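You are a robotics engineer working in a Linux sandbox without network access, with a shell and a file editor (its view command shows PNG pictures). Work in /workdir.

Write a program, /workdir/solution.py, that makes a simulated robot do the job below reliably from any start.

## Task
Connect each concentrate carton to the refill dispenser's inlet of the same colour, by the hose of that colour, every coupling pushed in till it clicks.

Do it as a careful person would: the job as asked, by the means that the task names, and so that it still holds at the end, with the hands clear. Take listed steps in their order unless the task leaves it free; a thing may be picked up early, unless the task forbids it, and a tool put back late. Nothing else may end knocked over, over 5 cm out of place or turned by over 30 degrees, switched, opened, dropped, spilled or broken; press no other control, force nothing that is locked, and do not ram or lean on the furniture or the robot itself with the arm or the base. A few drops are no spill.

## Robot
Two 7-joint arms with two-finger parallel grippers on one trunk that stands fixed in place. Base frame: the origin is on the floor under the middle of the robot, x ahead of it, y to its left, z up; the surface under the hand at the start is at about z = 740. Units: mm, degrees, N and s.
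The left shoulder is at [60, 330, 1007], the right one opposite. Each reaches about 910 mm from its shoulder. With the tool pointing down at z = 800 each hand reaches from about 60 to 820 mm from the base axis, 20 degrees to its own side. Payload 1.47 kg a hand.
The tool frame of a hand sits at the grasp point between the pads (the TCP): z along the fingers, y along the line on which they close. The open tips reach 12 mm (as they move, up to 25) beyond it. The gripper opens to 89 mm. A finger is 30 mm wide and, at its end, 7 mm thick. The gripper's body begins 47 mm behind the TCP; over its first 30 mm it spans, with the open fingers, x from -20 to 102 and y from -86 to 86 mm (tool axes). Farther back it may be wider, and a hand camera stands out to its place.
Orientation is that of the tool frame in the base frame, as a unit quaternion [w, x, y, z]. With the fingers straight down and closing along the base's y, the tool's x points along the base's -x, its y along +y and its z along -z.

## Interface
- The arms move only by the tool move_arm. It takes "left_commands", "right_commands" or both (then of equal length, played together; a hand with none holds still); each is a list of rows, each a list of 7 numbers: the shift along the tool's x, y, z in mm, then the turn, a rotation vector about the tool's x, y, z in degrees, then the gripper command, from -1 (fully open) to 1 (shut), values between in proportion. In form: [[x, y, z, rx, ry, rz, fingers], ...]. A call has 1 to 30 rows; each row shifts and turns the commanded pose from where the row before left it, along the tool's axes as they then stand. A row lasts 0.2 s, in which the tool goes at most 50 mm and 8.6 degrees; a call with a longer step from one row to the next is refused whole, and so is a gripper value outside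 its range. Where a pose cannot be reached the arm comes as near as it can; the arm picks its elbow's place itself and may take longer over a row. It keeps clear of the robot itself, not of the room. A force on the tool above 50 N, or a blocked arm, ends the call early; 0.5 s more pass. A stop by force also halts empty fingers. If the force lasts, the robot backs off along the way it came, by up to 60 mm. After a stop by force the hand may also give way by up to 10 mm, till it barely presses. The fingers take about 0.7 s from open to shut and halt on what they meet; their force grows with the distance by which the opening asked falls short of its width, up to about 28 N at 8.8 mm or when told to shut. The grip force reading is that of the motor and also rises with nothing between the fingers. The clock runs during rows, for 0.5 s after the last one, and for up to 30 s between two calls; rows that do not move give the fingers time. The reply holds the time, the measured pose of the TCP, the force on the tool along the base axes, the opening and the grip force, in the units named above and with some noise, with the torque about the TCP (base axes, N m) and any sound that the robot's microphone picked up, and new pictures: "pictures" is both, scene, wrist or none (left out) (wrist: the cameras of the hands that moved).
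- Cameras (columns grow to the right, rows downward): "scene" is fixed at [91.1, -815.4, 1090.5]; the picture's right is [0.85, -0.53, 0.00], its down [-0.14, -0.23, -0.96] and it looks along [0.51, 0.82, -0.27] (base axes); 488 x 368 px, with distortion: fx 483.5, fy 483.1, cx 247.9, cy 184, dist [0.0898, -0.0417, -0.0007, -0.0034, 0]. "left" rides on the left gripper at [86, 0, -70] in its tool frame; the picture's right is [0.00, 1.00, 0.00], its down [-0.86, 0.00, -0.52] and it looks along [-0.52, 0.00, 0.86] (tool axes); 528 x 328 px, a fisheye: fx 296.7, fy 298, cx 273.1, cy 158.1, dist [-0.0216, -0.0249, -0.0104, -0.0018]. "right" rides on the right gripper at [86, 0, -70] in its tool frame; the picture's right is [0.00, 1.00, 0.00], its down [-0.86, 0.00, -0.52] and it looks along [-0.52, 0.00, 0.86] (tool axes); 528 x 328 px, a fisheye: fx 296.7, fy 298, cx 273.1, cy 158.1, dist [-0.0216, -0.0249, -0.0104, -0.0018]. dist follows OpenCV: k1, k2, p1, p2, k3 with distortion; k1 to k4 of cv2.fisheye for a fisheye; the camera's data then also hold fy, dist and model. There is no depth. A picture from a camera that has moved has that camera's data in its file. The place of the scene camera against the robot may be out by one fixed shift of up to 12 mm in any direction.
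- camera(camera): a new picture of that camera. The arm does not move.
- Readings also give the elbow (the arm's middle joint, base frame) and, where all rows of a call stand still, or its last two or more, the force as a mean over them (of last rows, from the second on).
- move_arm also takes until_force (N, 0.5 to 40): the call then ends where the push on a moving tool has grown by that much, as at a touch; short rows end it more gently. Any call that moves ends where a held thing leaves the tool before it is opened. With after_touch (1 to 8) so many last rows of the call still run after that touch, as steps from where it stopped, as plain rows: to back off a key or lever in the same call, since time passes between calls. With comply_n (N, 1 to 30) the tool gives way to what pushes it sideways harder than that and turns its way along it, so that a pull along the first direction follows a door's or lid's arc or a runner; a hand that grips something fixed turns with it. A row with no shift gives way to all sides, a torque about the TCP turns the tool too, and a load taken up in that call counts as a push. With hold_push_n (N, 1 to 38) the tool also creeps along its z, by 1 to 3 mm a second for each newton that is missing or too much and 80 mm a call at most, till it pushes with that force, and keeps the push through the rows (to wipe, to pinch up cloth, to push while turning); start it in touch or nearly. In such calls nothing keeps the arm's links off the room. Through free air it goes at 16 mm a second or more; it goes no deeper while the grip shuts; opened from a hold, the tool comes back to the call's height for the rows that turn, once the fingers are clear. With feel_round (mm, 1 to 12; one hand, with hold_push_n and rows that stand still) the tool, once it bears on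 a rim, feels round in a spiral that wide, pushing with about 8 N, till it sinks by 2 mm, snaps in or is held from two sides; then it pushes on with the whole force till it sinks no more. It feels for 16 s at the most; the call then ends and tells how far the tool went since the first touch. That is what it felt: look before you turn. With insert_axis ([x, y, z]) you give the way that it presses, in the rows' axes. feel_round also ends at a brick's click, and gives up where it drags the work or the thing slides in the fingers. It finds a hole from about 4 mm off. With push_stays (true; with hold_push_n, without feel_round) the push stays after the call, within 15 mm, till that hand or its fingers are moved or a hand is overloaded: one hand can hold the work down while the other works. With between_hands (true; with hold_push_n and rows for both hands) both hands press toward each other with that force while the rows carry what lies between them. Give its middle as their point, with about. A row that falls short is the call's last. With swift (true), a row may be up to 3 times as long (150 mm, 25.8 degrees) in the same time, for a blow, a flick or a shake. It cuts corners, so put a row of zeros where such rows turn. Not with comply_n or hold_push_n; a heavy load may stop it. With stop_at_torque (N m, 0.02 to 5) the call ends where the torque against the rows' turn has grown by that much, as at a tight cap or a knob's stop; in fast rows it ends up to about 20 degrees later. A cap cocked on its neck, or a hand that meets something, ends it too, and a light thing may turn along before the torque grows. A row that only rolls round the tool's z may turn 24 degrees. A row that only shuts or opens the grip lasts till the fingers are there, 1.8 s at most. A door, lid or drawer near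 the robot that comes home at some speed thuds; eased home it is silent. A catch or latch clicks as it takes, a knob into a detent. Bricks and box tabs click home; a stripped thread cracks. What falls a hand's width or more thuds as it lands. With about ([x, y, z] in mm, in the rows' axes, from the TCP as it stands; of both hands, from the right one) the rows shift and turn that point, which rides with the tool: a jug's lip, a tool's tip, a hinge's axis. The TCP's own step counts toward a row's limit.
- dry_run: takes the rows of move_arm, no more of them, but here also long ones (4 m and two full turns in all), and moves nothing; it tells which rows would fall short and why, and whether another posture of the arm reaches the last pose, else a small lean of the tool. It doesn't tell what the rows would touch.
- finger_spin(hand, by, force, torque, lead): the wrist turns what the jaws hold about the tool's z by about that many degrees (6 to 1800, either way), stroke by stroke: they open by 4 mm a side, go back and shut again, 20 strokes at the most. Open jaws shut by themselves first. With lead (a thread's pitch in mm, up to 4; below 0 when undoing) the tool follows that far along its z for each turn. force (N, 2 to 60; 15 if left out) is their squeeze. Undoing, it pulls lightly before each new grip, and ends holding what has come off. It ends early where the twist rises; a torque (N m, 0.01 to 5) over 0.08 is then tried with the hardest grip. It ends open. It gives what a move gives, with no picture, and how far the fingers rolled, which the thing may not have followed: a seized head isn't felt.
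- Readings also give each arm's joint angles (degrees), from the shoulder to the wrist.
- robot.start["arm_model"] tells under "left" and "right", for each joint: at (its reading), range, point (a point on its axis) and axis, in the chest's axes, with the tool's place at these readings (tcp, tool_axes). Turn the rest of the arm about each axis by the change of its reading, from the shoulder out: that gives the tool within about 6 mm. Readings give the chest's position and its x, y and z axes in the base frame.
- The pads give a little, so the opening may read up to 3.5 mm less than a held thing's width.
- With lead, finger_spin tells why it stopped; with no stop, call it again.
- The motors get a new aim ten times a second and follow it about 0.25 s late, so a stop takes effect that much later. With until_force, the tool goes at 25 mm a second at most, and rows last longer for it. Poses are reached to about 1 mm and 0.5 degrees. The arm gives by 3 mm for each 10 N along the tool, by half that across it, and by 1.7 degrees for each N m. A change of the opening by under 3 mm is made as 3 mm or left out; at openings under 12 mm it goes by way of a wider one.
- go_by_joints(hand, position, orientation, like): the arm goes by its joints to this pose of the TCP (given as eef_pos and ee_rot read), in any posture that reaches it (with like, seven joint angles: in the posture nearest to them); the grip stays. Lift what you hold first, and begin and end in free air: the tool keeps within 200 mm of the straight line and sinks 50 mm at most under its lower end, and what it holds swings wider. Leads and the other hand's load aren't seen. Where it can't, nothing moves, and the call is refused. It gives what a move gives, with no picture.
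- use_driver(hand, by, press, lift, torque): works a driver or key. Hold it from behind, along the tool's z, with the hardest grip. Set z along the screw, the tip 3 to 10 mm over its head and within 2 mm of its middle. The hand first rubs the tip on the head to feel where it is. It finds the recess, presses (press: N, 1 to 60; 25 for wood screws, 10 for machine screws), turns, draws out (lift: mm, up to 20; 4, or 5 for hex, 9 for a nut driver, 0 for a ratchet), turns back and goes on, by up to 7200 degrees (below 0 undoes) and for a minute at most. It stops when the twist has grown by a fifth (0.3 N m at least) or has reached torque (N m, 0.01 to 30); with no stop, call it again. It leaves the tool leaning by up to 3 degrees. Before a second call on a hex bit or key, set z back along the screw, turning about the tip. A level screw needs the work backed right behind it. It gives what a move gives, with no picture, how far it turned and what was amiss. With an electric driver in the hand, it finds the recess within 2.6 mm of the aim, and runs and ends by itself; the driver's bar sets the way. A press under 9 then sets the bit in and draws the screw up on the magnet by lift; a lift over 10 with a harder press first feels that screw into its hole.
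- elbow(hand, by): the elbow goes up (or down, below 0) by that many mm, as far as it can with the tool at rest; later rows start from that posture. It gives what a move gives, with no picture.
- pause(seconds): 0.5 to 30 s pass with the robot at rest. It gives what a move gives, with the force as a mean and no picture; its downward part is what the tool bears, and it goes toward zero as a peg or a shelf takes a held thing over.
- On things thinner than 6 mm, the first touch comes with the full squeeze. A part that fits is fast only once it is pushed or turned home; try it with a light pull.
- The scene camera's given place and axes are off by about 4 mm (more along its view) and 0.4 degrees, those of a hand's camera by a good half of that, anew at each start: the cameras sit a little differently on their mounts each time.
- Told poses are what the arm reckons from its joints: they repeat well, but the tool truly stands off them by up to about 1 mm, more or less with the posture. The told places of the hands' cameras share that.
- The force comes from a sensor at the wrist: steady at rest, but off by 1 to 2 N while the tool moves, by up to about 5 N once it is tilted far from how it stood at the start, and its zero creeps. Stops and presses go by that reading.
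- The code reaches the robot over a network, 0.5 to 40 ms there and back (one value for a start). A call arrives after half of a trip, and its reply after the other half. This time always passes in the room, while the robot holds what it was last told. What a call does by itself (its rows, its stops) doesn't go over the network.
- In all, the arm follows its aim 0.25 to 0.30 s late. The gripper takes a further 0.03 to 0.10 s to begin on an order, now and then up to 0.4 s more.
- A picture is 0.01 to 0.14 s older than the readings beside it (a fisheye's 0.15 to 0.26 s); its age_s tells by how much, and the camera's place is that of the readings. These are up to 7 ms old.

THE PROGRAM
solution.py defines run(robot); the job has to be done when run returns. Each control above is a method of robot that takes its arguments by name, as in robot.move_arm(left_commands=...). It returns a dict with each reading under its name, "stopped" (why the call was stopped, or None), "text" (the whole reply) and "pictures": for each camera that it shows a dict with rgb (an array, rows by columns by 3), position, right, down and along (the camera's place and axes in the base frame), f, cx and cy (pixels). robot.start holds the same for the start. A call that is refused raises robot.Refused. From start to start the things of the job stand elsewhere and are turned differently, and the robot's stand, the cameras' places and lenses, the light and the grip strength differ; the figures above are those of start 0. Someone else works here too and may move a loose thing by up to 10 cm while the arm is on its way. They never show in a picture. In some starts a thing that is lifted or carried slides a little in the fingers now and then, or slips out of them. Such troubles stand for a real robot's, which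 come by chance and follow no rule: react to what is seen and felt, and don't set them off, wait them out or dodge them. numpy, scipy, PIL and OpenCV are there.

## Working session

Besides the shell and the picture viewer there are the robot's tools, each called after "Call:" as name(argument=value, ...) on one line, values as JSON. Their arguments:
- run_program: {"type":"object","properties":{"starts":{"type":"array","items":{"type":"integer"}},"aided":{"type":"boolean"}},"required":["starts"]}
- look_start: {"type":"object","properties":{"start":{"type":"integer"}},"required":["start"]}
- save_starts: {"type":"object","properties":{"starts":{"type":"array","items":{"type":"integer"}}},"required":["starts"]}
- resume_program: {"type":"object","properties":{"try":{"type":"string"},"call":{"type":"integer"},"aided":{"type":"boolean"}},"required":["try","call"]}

Start 0 reads:
time: 0.0
left_eef_pos: [440.7, 142.3, 1061.5]
left_ee_rot: [0.0, 0.0, 1.0, 0.0]
left_ft_force: [0.0, 0.0, 0.0]
left_wrist_torque: [0.0, 0.0, 0.0]
left_width: 88.7
left_grasp_force: 0.0
left_joint angles: [82.0, -17.1, -48.3, 112.5, -12.9, 79.4, -142.6]
left_elbow: [91.0, 388.1, 1297.2]
right_eef_pos: [491.1, -337.6, 1040.2]
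right_ee_rot: [0.001, 0.001, 1.0, 0.0]
right_ft_force: [0.0, 0.0, 0.0]
right_wrist_torque: [0.0, 0.0, 0.0]
right_width: 88.7
right_grasp_force: 0.0
right_joint angles: [-72.0, -22.1, 60.6, 114.2, 19.7, 77.8, 162.5]
right_elbow: [77.1, -234.1, 1288.0]
chest position: [0.1, -0.1, 1007.0]
chest axes: [[1.0, 0.0, 0.0], [0.0, 1.0, 0.0], [0.0, 0.0, 1.0]]
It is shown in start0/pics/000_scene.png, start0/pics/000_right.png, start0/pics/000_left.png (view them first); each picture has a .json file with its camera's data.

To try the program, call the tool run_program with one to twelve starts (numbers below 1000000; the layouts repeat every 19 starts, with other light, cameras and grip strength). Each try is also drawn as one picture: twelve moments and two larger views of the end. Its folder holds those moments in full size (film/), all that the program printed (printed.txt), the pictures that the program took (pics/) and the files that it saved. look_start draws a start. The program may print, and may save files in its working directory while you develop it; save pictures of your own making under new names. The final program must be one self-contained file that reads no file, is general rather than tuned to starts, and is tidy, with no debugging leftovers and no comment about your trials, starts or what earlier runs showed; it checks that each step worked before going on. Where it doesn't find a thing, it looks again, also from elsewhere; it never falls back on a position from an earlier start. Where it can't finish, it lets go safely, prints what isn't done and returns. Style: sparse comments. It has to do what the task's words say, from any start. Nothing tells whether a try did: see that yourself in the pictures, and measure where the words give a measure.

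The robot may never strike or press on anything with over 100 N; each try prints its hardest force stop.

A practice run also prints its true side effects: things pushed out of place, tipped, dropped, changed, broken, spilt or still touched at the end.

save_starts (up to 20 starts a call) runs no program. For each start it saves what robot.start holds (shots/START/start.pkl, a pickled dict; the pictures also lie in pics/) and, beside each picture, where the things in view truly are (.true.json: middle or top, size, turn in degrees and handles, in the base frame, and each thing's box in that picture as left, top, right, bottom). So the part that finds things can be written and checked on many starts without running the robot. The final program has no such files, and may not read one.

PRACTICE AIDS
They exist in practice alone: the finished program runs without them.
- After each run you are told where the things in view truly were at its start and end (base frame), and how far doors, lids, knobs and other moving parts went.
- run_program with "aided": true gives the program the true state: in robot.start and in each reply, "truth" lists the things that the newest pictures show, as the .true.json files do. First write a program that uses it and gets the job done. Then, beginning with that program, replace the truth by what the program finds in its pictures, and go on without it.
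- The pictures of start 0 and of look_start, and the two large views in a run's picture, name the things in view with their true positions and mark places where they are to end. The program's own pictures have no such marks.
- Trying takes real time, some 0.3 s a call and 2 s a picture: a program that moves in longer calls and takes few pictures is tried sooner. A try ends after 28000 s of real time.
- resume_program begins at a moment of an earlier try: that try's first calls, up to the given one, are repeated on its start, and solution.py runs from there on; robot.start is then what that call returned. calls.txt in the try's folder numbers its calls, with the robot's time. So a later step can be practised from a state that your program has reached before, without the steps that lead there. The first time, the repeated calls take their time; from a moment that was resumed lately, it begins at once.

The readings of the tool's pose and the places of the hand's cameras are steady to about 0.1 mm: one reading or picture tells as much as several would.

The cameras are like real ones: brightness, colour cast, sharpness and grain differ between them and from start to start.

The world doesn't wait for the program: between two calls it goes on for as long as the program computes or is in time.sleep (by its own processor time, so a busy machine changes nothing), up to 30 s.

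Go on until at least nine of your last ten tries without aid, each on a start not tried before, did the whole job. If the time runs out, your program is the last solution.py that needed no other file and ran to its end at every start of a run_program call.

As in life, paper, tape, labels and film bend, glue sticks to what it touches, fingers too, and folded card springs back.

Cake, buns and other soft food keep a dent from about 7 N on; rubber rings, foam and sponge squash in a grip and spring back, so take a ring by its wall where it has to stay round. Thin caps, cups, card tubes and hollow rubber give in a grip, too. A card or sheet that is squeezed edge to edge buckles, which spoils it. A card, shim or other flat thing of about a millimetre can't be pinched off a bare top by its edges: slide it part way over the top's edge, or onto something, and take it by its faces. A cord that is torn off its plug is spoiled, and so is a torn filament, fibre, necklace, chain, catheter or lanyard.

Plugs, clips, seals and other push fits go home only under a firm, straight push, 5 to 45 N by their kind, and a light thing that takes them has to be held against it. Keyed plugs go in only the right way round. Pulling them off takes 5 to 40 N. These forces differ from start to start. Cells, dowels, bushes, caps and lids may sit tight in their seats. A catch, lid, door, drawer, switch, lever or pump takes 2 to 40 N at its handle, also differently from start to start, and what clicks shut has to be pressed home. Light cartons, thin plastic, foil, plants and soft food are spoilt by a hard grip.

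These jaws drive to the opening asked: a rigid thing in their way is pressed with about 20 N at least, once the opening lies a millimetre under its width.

```bash
cd /workdir; ls -laR . | head -50; for f in start0/pics/*.json; do echo $f; cat $f; echo; done; nproc; free -g; python3 -V
```

```text
.:
total 16
drwxr-xr-x  4 agent agent 4096 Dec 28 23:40 .
drwxr-xr-x 22 root  root  4096 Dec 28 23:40 ..
drwxr-xr-x  2 agent agent 4096 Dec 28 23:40 pics
drwxr-xr-x  3 agent agent 4096 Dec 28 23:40 start0

./pics:
total 8
drwxr-xr-x 2 agent agent 4096 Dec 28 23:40 .
drwxr-xr-x 4 agent agent 4096 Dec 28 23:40 ..

./start0:
total 12
drwxr-xr-x 3 agent agent 4096 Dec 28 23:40 .
drwxr-xr-x 4 agent agent 4096 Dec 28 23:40 ..
drwxr-xr-x 2 agent agent 4096 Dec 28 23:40 pics

./start0/pics:
total 824
drwxr-xr-x 2 agent agent   4096 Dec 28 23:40 .
drwxr-xr-x 3 agent agent   4096 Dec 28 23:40 ..
-rw-r--r-- 1 agent agent    274 Jan  1  1970 000_left.json
-rw-r--r-- 1 agent agent 284270 Jan  1  1970 000_left.png
-rw-r--r-- 1 agent agent    273 Jan  1  1970 000_right.json
-rw-r--r-- 1 agent agent 248034 Jan  1  1970 000_right.png
-rw-r--r-- 1 agent agent    273 Jan  1  1970 000_scene.json
-rw-r--r-- 1 agent agent 284545 Jan  1  1970 000_scene.png
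start0/pics/000_left.json
{"position": [356.0, 141.7, 1131.6], "right": [-0.0014, 1.0, -0.0013], "down": [0.8566, 0.0019, 0.5161], "along": [0.5161, -0.0004, -0.8566], "f": 296.7, "cx": 273.1, "cy": 158.1, "fy": 298.0, "dist": [-0.0216, -0.0249, -0.0104, -0.0018], "model": "fisheye", "age_s": 0.242}
start0/pics/000_right.json
{"position": [404.9, -336.4, 1110.9], "right": [0.0005, 1.0, -0.001], "down": [0.8558, 0.0001, 0.5174], "along": [0.5174, -0.0012, -0.8558], "f": 296.7, "cx": 273.1, "cy": 158.1, "fy": 298.0, "dist": [-0.0216, -0.0249, -0.0104, -0.0018], "model": "fisheye", "age_s": 0.201}
start0/pics/000_scene.json
{"position": [91.1, -815.4, 1090.5], "right": [0.8506, -0.5258, 0.0], "down": [-0.1398, -0.2262, -0.964], "along": [0.5068, 0.82, -0.2659], "f": 483.5, "cx": 247.9, "cy": 184.0, "fy": 483.1, "dist": [0.0898, -0.0417, -0.0007, -0.0034, 0], "model": "radial", "age_s": 0.109}
2
               total        used        free      shared  buff/cache   available
Mem:               3           0           3           0           0           3
Swap:              0           0           0
Python 3.13.15
```

View /workdir/start0/pics/000_scene.png

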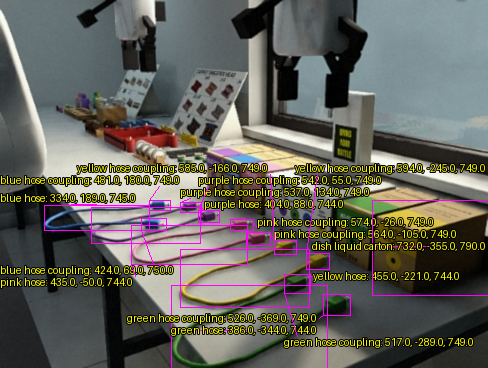

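View /workdir/start0/pics/000_right.png

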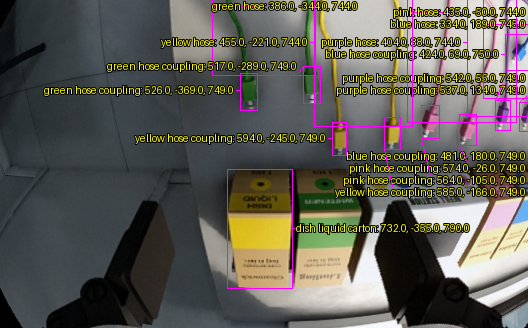

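View /workdir/start0/pics/000_left.png

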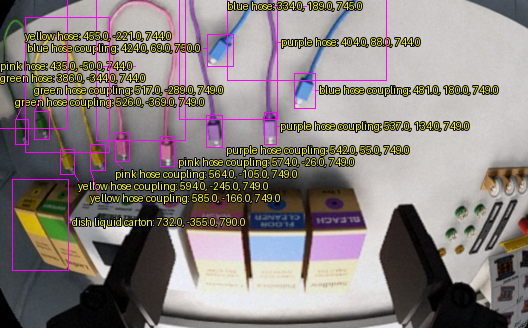

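Call:
save_starts(starts=[0,1,2,3,4,5,6,7,8,9,10,11,12,13,14,15,16,17,18])

```text
shots/0: start.pkl, pics/000_scene.true.json, pics/000_right.true.json, pics/000_left.true.json
shots/1: start.pkl, pics/000_scene.true.json, pics/000_right.true.json, pics/000_left.true.json
shots/2: start.pkl, pics/000_scene.true.json, pics/000_right.true.json, pics/000_left.true.json
shots/3: start.pkl, pics/000_scene.true.json, pics/000_right.true.json, pics/000_left.true.json
shots/4: start.pkl, pics/000_scene.true.json, pics/000_right.true.json, pics/000_left.true.json
shots/5: start.pkl, pics/000_scene.true.json, pics/000_right.true.json, pics/000_left.true.json
shots/6: start.pkl, pics/000_scene.true.json, pics/000_right.true.json, pics/000_left.true.json
shots/7: start.pkl, pics/000_scene.true.json, pics/000_right.true.json, pics/000_left.true.json
shots/8: start.pkl, pics/000_scene.true.json, pics/000_right.true.json, pics/000_left.true.json
shots/9: start.pkl, pics/000_scene.true.json, pics/000_right.true.json, pics/000_left.true.json
shots/10: start.pkl, pics/000_scene.true.json, pics/000_right.true.json, pics/000_left.true.json
shots/11: start.pkl, pics/000_scene.true.json, pics/000_right.true.json, pics/000_left.true.json
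shots/12: start.pkl, pics/000_scene.true.json, pics/000_right.true.json, pics/000_left.true.json
shots/13: start.pkl, pics/000_scene.true.json, pics/000_right.true.json, pics/000_left.true.json
shots/14: start.pkl, pics/000_scene.true.json, pics/000_right.true.json, pics/000_left.true.json
shots/15: start.pkl, pics/000_scene.true.json, pics/000_right.true.json, pics/000_left.true.json
shots/16: start.pkl, pics/000_scene.true.json, pics/000_right.true.json, pics/000_left.true.json
shots/17: start.pkl, pics/000_scene.true.json, pics/000_right.true.json, pics/000_left.true.json
shots/18: start.pkl, pics/000_scene.true.json, pics/000_right.true.json, pics/000_left.true.json
```

```bash
cd /workdir; ls -R shots/0; for c in scene left right; do cat shots/0/pics/000_$c.true.json; echo; echo; done; python3 -c "
import pickle
d=pickle.load(open('shots/0/start.pkl','rb'))
for k,v in d.items():
    if k=='pictures':
        for c,p in v.items(): print(c,{kk:(vv if kk!='rgb' else vv.shape) for kk,vv in p.items()})
    else: print(k,v)
"
```

```text
shots/0:
pics
start.pkl

shots/0/pics:
000_left.json
000_left.png
000_left.true.json
000_right.json
000_right.png
000_right.true.json
000_scene.json
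000_scene.png
000_scene.true.json
{"time_s": 0.0, "things": [{"name": "purple hose", "centre": [404.0, 88.0, 744.0], "corners": [[318.0, 115.0, 743.0], [339.0, 37.0, 743.0], [520.0, 54.0, 749.0], [515.0, 134.0, 749.0]], "top_z": 749.0, "box": [91, 207, 200, 243]}, {"name": "purple hose coupling", "centre": [537.0, 134.0, 749.0], "size": [18.0, 18.0, 49.0], "yaw": -88.0, "tilt": 90, "foot_top_z": [740.0, 758.0], "box": [180, 202, 201, 212]}, {"name": "purple hose coupling", "centre": [542.0, 55.0, 749.0], "size": [18.0, 18.0, 49.0], "yaw": -87.0, "tilt": 90, "foot_top_z": [740.0, 758.0], "box": [198, 210, 219, 222]}, {"name": "blue hose", "centre": [334.0, 189.0, 745.0], "corners": [[246.0, 193.0, 740.0], [406.0, 83.0, 751.0], [460.0, 188.0, 749.0], [289.0, 259.0, 742.0]], "top_z": 751.0, "box": [44, 205, 149, 230]}, {"name": "blue hose coupling", "centre": [481.0, 180.0, 749.0], "size": [18.0, 18.0, 49.0], "yaw": -110.0, "tilt": 90, "foot_top_z": [740.0, 758.0], "box": [149, 200, 170, 210]}, {"name": "blue hose coupling", "centre": [424.0, 69.0, 750.0], "size": [18.0, 18.0, 49.0], "yaw": -128.0, "tilt": 86, "foot_top_z": [739.0, 760.0], "box": [141, 218, 166, 230]}, {"name": "pink hose", "centre": [435.0, -50.0, 744.0], "corners": [[355.0, -84.0, 743.0], [542.0, -103.0, 749.0], [551.0, -23.0, 749.0], [368.0, -2.0, 743.0]], "top_z": 749.0, "box": [131, 225, 247, 264]}, {"name": "pink hose coupling", "centre": [574.0, -26.0, 749.0], "size": [18.0, 18.0, 49.0], "yaw": -97.0, "tilt": 90, "foot_top_z": [740.0, 758.0], "box": [230, 219, 253, 230]}, {"name": "pink hose coupling", "centre": [564.0, -105.0, 749.0], "size": [18.0, 18.0, 49.0], "yaw": -97.0, "tilt": 90, "foot_top_z": [740.0, 758.0], "box": [246, 232, 270, 245]}, {"name": "green hose", "centre": [386.0, -344.0, 744.0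], "corners": [[301.0, -323.0, 743.0], [307.0, -385.0, 743.0], [503.0, -371.0, 749.0], [494.0, -292.0, 749.0]], "top_z": 749.0, "box": [171, 285, 327, 370]}, {"name": "green hose coupling", "centre": [526.0, -369.0, 749.0], "size": [18.0, 18.0, 49.0], "yaw": -84.0, "tilt": 90, "foot_top_z": [740.0, 758.0], "box": [323, 294, 350, 315]}, {"name": "green hose coupling", "centre": [517.0, -289.0, 749.0], "size": [18.0, 18.0, 49.0], "yaw": -84.0, "tilt": 90, "foot_top_z": [740.0, 758.0], "box": [284, 274, 310, 293]}, {"name": "yellow hose", "centre": [455.0, -221.0, 744.0], "corners": [[363.0, -206.0, 743.0], [388.0, -270.0, 743.0], [572.0, -248.0, 749.0], [563.0, -168.0, 749.0]], "top_z": 749.0, "box": [180, 249, 309, 307]}, {"name": "yellow hose coupling", "centre": [594.0, -245.0, 749.0], "size": [18.0, 18.0, 49.0], "yaw": -83.0, "tilt": 90, "foot_top_z": [740.0, 758.0], "box": [306, 253, 329, 269]}, {"name": "yellow hose coupling", "centre": [585.0, -166.0, 749.0], "size": [18.0, 18.0, 49.0], "yaw": -83.0, "tilt": 90, "foot_top_z": [740.0, 758.0], "box": [274, 240, 296, 254]}, {"name": "dish liquid carton", "centre": [732.0, -355.0, 790.0], "size": [80.0, 165.0, 100.0], "yaw": -90.0, "tilt": 0, "foot_top_z": [740.0, 840.0], "box": [372, 200, 489, 295]}]}

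{"time_s": 0.0, "things": [{"name": "purple hose", "centre": [404.0, 88.0, 744.0], "corners": [[318.0, 115.0, 743.0], [339.0, 37.0, 743.0], [520.0, 54.0, 749.0], [515.0, 134.0, 749.0]], "top_z": 749.0, "box": [179, -38, 277, 119]}, {"name": "purple hose coupling", "centre": [537.0, 134.0, 749.0], "size": [18.0, 18.0, 49.0], "yaw": -88.0, "tilt": 90, "foot_top_z": [740.0, 758.0], "box": [264, 112, 276, 144]}, {"name": "purple hose coupling", "centre": [542.0, 55.0, 749.0], "size": [18.0, 18.0, 49.0], "yaw": -87.0, "tilt": 90, "foot_top_z": [740.0, 758.0], "box": [206, 115, 222, 147]}, {"name": "blue hose", "centre": [334.0, 189.0, 745.0], "corners": [[246.0, 193.0, 740.0], [406.0, 83.0, 751.0], [460.0, 188.0, 749.0], [289.0, 259.0, 742.0]], "top_z": 751.0, "box": [227, -80, 386, 80]}, {"name": "blue hose coupling", "centre": [481.0, 180.0, 749.0], "size": [18.0, 18.0, 49.0], "yaw": -110.0, "tilt": 90, "foot_top_z": [740.0, 758.0], "box": [294, 73, 315, 108]}, {"name": "blue hose coupling", "centre": [424.0, 69.0, 750.0], "size": [18.0, 18.0, 49.0], "yaw": -128.0, "tilt": 86, "foot_top_z": [739.0, 760.0], "box": [207, 34, 233, 66]}, {"name": "pink hose", "centre": [435.0, -50.0, 744.0], "corners": [[355.0, -84.0, 743.0], [542.0, -103.0, 749.0], [551.0, -23.0, 749.0], [368.0, -2.0, 743.0]], "top_z": 749.0, "box": [96, -9, 185, 140]}, {"name": "pink hose coupling", "centre": [574.0, -26.0, 749.0], "size": [18.0, 18.0, 49.0], "yaw": -97.0, "tilt": 90, "foot_top_z": [740.0, 758.0], "box": [160, 136, 174, 166]}, {"name": "pink hose coupling", "centre": [564.0, -105.0, 749.0], "size": [18.0, 18.0, 49.0], "yaw": -97.0, "tilt": 90, "foot_top_z": [740.0, 758.0], "box": [115, 132, 129, 161]}, {"name": "green hose", "centre": [386.0, -344.0, 744.0], "corners": [[301.0, -323.0, 743.0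], [307.0, -385.0, 743.0], [503.0, -371.0, 749.0], [494.0, -292.0, 749.0]], "top_z": 749.0, "box": [-14, -11, 67, 128]}, {"name": "green hose coupling", "centre": [526.0, -369.0, 749.0], "size": [18.0, 18.0, 49.0], "yaw": -84.0, "tilt": 90, "foot_top_z": [740.0, 758.0], "box": [15, 119, 28, 144]}, {"name": "green hose coupling", "centre": [517.0, -289.0, 749.0], "size": [18.0, 18.0, 49.0], "yaw": -84.0, "tilt": 90, "foot_top_z": [740.0, 758.0], "box": [34, 111, 49, 139]}, {"name": "yellow hose", "centre": [455.0, -221.0, 744.0], "corners": [[363.0, -206.0, 743.0], [388.0, -270.0, 743.0], [572.0, -248.0, 749.0], [563.0, -168.0, 749.0]], "top_z": 749.0, "box": [25, 17, 109, 152]}, {"name": "yellow hose coupling", "centre": [594.0, -245.0, 749.0], "size": [18.0, 18.0, 49.0], "yaw": -83.0, "tilt": 90, "foot_top_z": [740.0, 758.0], "box": [60, 149, 74, 174]}, {"name": "yellow hose coupling", "centre": [585.0, -166.0, 749.0], "size": [18.0, 18.0, 49.0], "yaw": -83.0, "tilt": 90, "foot_top_z": [740.0, 758.0], "box": [90, 144, 105, 170]}, {"name": "dish liquid carton", "centre": [732.0, -355.0, 790.0], "size": [80.0, 165.0, 100.0], "yaw": -90.0, "tilt": 0, "foot_top_z": [740.0, 840.0], "box": [12, 179, 68, 270]}]}

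{"time_s": 0.0, "things": [{"name": "purple hose", "centre": [404.0, 88.0, 744.0], "corners": [[318.0, 115.0, 743.0], [339.0, 37.0, 743.0], [520.0, 54.0, 749.0], [515.0, 134.0, 749.0]], "top_z": 749.0, "box": [467, -36, 558, 116]}, {"name": "purple hose coupling", "centre": [537.0, 134.0, 749.0], "size": [18.0, 18.0, 49.0], "yaw": -88.0, "tilt": 90, "foot_top_z": [740.0, 758.0], "box": [519, 102, 534, 131]}, {"name": "purple hose coupling", "centre": [542.0, 55.0, 749.0], "size": [18.0, 18.0, 49.0], "yaw": -87.0, "tilt": 90, "foot_top_z": [740.0, 758.0], "box": [495, 100, 510, 130]}, {"name": "blue hose", "centre": [334.0, 189.0, 745.0], "corners": [[246.0, 193.0, 740.0], [406.0, 83.0, 751.0], [460.0, 188.0, 749.0], [289.0, 259.0, 742.0]], "top_z": 751.0, "box": [483, -53, 573, 98]}, {"name": "blue hose coupling", "centre": [481.0, 180.0, 749.0], "size": [18.0, 18.0, 49.0], "yaw": -110.0, "tilt": 90, "foot_top_z": [740.0, 758.0], "box": [534, 77, 551, 107]}, {"name": "blue hose coupling", "centre": [424.0, 69.0, 750.0], "size": [18.0, 18.0, 49.0], "yaw": -128.0, "tilt": 86, "foot_top_z": [739.0, 760.0], "box": [505, 34, 532, 70]}, {"name": "pink hose", "centre": [435.0, -50.0, 744.0], "corners": [[355.0, -84.0, 743.0], [542.0, -103.0, 749.0], [551.0, -23.0, 749.0], [368.0, -2.0, 743.0]], "top_z": 749.0, "box": [407, -37, 516, 122]}, {"name": "pink hose coupling", "centre": [574.0, -26.0, 749.0], "size": [18.0, 18.0, 49.0], "yaw": -97.0, "tilt": 90, "foot_top_z": [740.0, 758.0], "box": [459, 114, 476, 145]}, {"name": "pink hose coupling", "centre": [564.0, -105.0, 749.0], "size": [18.0, 18.0, 49.0], "yaw": -97.0, "tilt": 90, "foot_top_z": [740.0, 758.0], "box": [421, 105, 439, 138]}, {"name": "green hose", "centre": [386.0, -344.0, 744.0], "corners": [[301.0, -323.0, 743.0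], [307.0, -385.0, 743.0], [503.0, -371.0, 749.0], [494.0, -292.0, 749.0]], "top_z": 749.0, "box": [212, -87, 315, 75]}, {"name": "green hose coupling", "centre": [526.0, -369.0, 749.0], "size": [18.0, 18.0, 49.0], "yaw": -84.0, "tilt": 90, "foot_top_z": [740.0, 758.0], "box": [240, 73, 257, 110]}, {"name": "green hose coupling", "centre": [517.0, -289.0, 749.0], "size": [18.0, 18.0, 49.0], "yaw": -84.0, "tilt": 90, "foot_top_z": [740.0, 758.0], "box": [303, 66, 320, 103]}, {"name": "yellow hose", "centre": [455.0, -221.0, 744.0], "corners": [[363.0, -206.0, 743.0], [388.0, -270.0, 743.0], [572.0, -248.0, 749.0], [563.0, -168.0, 749.0]], "top_z": 749.0, "box": [314, -39, 412, 126]}, {"name": "yellow hose coupling", "centre": [594.0, -245.0, 749.0], "size": [18.0, 18.0, 49.0], "yaw": -83.0, "tilt": 90, "foot_top_z": [740.0, 758.0], "box": [332, 122, 346, 155]}, {"name": "yellow hose coupling", "centre": [585.0, -166.0, 749.0], "size": [18.0, 18.0, 49.0], "yaw": -83.0, "tilt": 90, "foot_top_z": [740.0, 758.0], "box": [384, 117, 400, 149]}, {"name": "dish liquid carton", "centre": [732.0, -355.0, 790.0], "size": [80.0, 165.0, 100.0], "yaw": -90.0, "tilt": 0, "foot_top_z": [740.0, 840.0], "box": [227, 169, 292, 288]}]}

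stopped None
text time: 0.0
left_eef_pos: [440.7, 142.3, 1061.5]
left_ee_rot: [0.0, 0.0, 1.0, 0.0]
left_ft_force: [0.0, 0.0, 0.0]
left_wrist_torque: [0.0, 0.0, 0.0]
left_width: 88.7
left_grasp_force: 0.0
left_joint angles: [82.0, -17.1, -48.3, 112.5, -12.9, 79.4, -142.6]
left_elbow: [91.0, 388.1, 1297.2]
right_eef_pos: [491.1, -337.6, 1040.2]
right_ee_rot: [0.001, 0.001, 1.0, 0.0]
right_ft_force: [0.0, 0.0, 0.0]
right_wrist_torque: [0.0, 0.0, 0.0]
right_width: 88.7
right_grasp_force: 0.0
right_joint angles: [-72.0, -22.1, 60.6, 114.2, 19.7, 77.8, 162.5]
right_elbow: [77.1, -234.1, 1288.0]
chest position: [0.1, -0.1, 1007.0]
chest axes: [[1.0, 0.0, 0.0], [0.0, 1.0, 0.0], [0.0, 0.0, 1.0]]
time 0.0
left_eef_pos [440.7, 142.3, 1061.5]
left_ee_rot [0.0, 0.0, 1.0, 0.0]
left_ft_force [0.0, 0.0, 0.0]
left_wrist_torque [0.0, 0.0, 0.0]
left_width 88.7
left_grasp_force 0.0
left_joint angles [82.0, -17.1, -48.3, 112.5, -12.9, 79.4, -142.6]
left_elbow [91.0, 388.1, 1297.2]
right_eef_pos [491.1, -337.6, 1040.2]
right_ee_rot [0.001, 0.001, 1.0, 0.0]
right_ft_force [0.0, 0.0, 0.0]
right_wrist_torque [0.0, 0.0, 0.0]
right_width 88.7
right_grasp_force 0.0
right_joint angles [-72.0, -22.1, 60.6, 114.2, 19.7, 77.8, 162.5]
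right_elbow [77.1, -234.1, 1288.0]
chest position [0.1, -0.1, 1007.0]
chest axes [[1.0, 0.0, 0.0], [0.0, 1.0, 0.0], [0.0, 0.0, 1.0]]
scene {'position': array([  91.1, -815.4, 1090.5]), 'right': array([ 0.8506, -0.5258,  0.    ]), 'down': array([-0.1398, -0.2262, -0.964 ]), 'along': array([ 0.5068,  0.82  , -0.2659]), 'f': 483.5, 'cx': 247.9, 'cy': 184.0, 'fy': 483.1, 'dist': array([ 0.0898, -0.0417, -0.0007, -0.0034,  0.    ]), 'model': 'radial', 'age_s': 0.109, 'rgb': (368, 488, 3)}
right {'position': array([ 404.9, -336.4, 1110.9]), 'right': array([ 5.e-04,  1.e+00, -1.e-03]), 'down': array([8.558e-01, 1.000e-04, 5.174e-01]), 'along': array([ 0.5174, -0.0012, -0.8558]), 'f': 296.7, 'cx': 273.1, 'cy': 158.1, 'fy': 298.0, 'dist': array([-0.0216, -0.0249, -0.0104, -0.0018]), 'model': 'fisheye', 'age_s': 0.201, 'rgb': (328, 528, 3)}
left {'position': array([ 356. ,  141.7, 1131.6]), 'right': array([-0.0014,  1.    , -0.0013]), 'down': array([0.8566, 0.0019, 0.5161]), 'along': array([ 5.161e-01, -4.000e-04, -8.566e-01]), 'f': 296.7, 'cx': 273.1, 'cy': 158.1, 'fy': 298.0, 'dist': array([-0.0216, -0.0249, -0.0104, -0.0018]), 'model': 'fisheye', 'age_s': 0.242, 'rgb': (328, 528, 3)}
arm_model {'left': {'at': [82.0, -17.1, -48.28, 112.48, -12.92, 79.4, -142.55], 'range': [[-175.0, 175.0], [-116.0, 118.0], [-175.0, 175.0], [-3.0, 181.0], [-175.0, 175.0], [-95.0, 178.0], [-175.0, 175.0]], 'point': [[60.0, 330.0, 0.0], [60.0, 330.0, 0.0], [48.0, 415.3, 280.0], [91.5, 387.7, 290.3], [380.4, 188.4, 301.3], [380.4, 188.4, 301.3], [440.7, 142.2, 204.2]], 'axis': [[0.0, 0.0, -1.0], [0.9903, 0.1392, 0.0], [0.0409, -0.2912, -0.9558], [0.5597, 0.7991, -0.2195], [-0.7804, 0.5973, 0.1847], [0.6078, 0.7941, 0.0002], [0.0005, -0.0007, 1.0]], 'slides': [False, False, False, False, False, False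, False], 'tcp': [440.6, 142.4, 54.4], 'tool_axes': [[-1.0, -0.0002, 0.0005], [-0.0002, 1.0, 0.0007], [-0.0005, 0.0007, -1.0]]}, 'right': {'at': [-71.97, -22.11, 60.6, 114.2, 19.66, 77.76, 162.5], 'range': [[-175.0, 175.0], [-116.0, 118.0], [-175.0, 175.0], [-3.0, 181.0], [-175.0, 175.0], [-95.0, 178.0], [-175.0, 175.0]], 'point': [[60.0, -330.0, 0.0], [60.0, -330.0, 0.0], [25.9, -225.1, 271.4], [76.8, -233.7, 281.2], [418.4, -314.7, 280.2], [418.4, -314.7, 280.2], [491.0, -337.6, 183.2]], 'axis': [[0.0, 0.0, 1.0], [0.9509, 0.3094, 0.0], [-0.1165, 0.358, 0.9264], [0.217, 0.9194, -0.3279], [0.9318, -0.2953, -0.2112], [0.3023, 0.9532, 0.001], [0.0011, 0.0007, -1.0]], 'slides': [False, False, False, False, False, False, False], 'tcp': [491.1, -337.5, 33.4], 'tool_axes': [[-1.0, 0.0017, -0.0011], [0.0017, 1.0, 0.0007], [0.0011, 0.0007, -1.0]]}}
```

```bash
cd /workdir; mkdir -p v; cat > mont.py <<'E'
import pickle,sys,cv2,numpy as np
def load(s): return pickle.load(open(f'shots/{s}/start.pkl','rb'))
if __name__=='__main__':
    for g in range(0,19,4):
        rows=[]
        for s in range(g,min(g+4,19)):
            d=load(s)
            ims=[]
            for c in ('scene','right','left'):
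                im=d['pictures'][c]['rgb'] if 'pictures' in d else d[c]['rgb']
                ims.append(cv2.resize(im,(int(im.shape[1]*328/im.shape[0]),328)))
            r=np.hstack(ims).copy(); cv2.putText(r,str(s),(5,20),0,0.7,(255,255,0),2); rows.append(r)
        W=max(r.shape[1] for r in rows)
        cv2.imwrite(f'v/m{g}.png',np.vstack([np.pad(r,((0,0),(0,W-r.shape[1]),(0,0))) for r in rows])[...,::-1])
    d=load(0)
    for c in ('scene','right','left'):
        im=d['pictures'][c]['rgb'] if 'pictures' in d else d[c]['rgb']
        cv2.imwrite(f'v/s0_{c}.png',cv2.resize(im,None,fx=3,fy=3,interpolation=cv2.INTER_CUBIC)[...,::-1])
E
python3 mont.py; python3 -c "
import pickle
d=pickle.load(open('shots/0/start.pkl','rb')); print(list(d))"
```

```text
['stopped', 'text', 'time', 'left_eef_pos', 'left_ee_rot', 'left_ft_force', 'left_wrist_torque', 'left_width', 'left_grasp_force', 'left_joint angles', 'left_elbow', 'right_eef_pos', 'right_ee_rot', 'right_ft_force', 'right_wrist_torque', 'right_width', 'right_grasp_force', 'right_joint angles', 'right_elbow', 'chest position', 'chest axes', 'pictures', 'arm_model']
```

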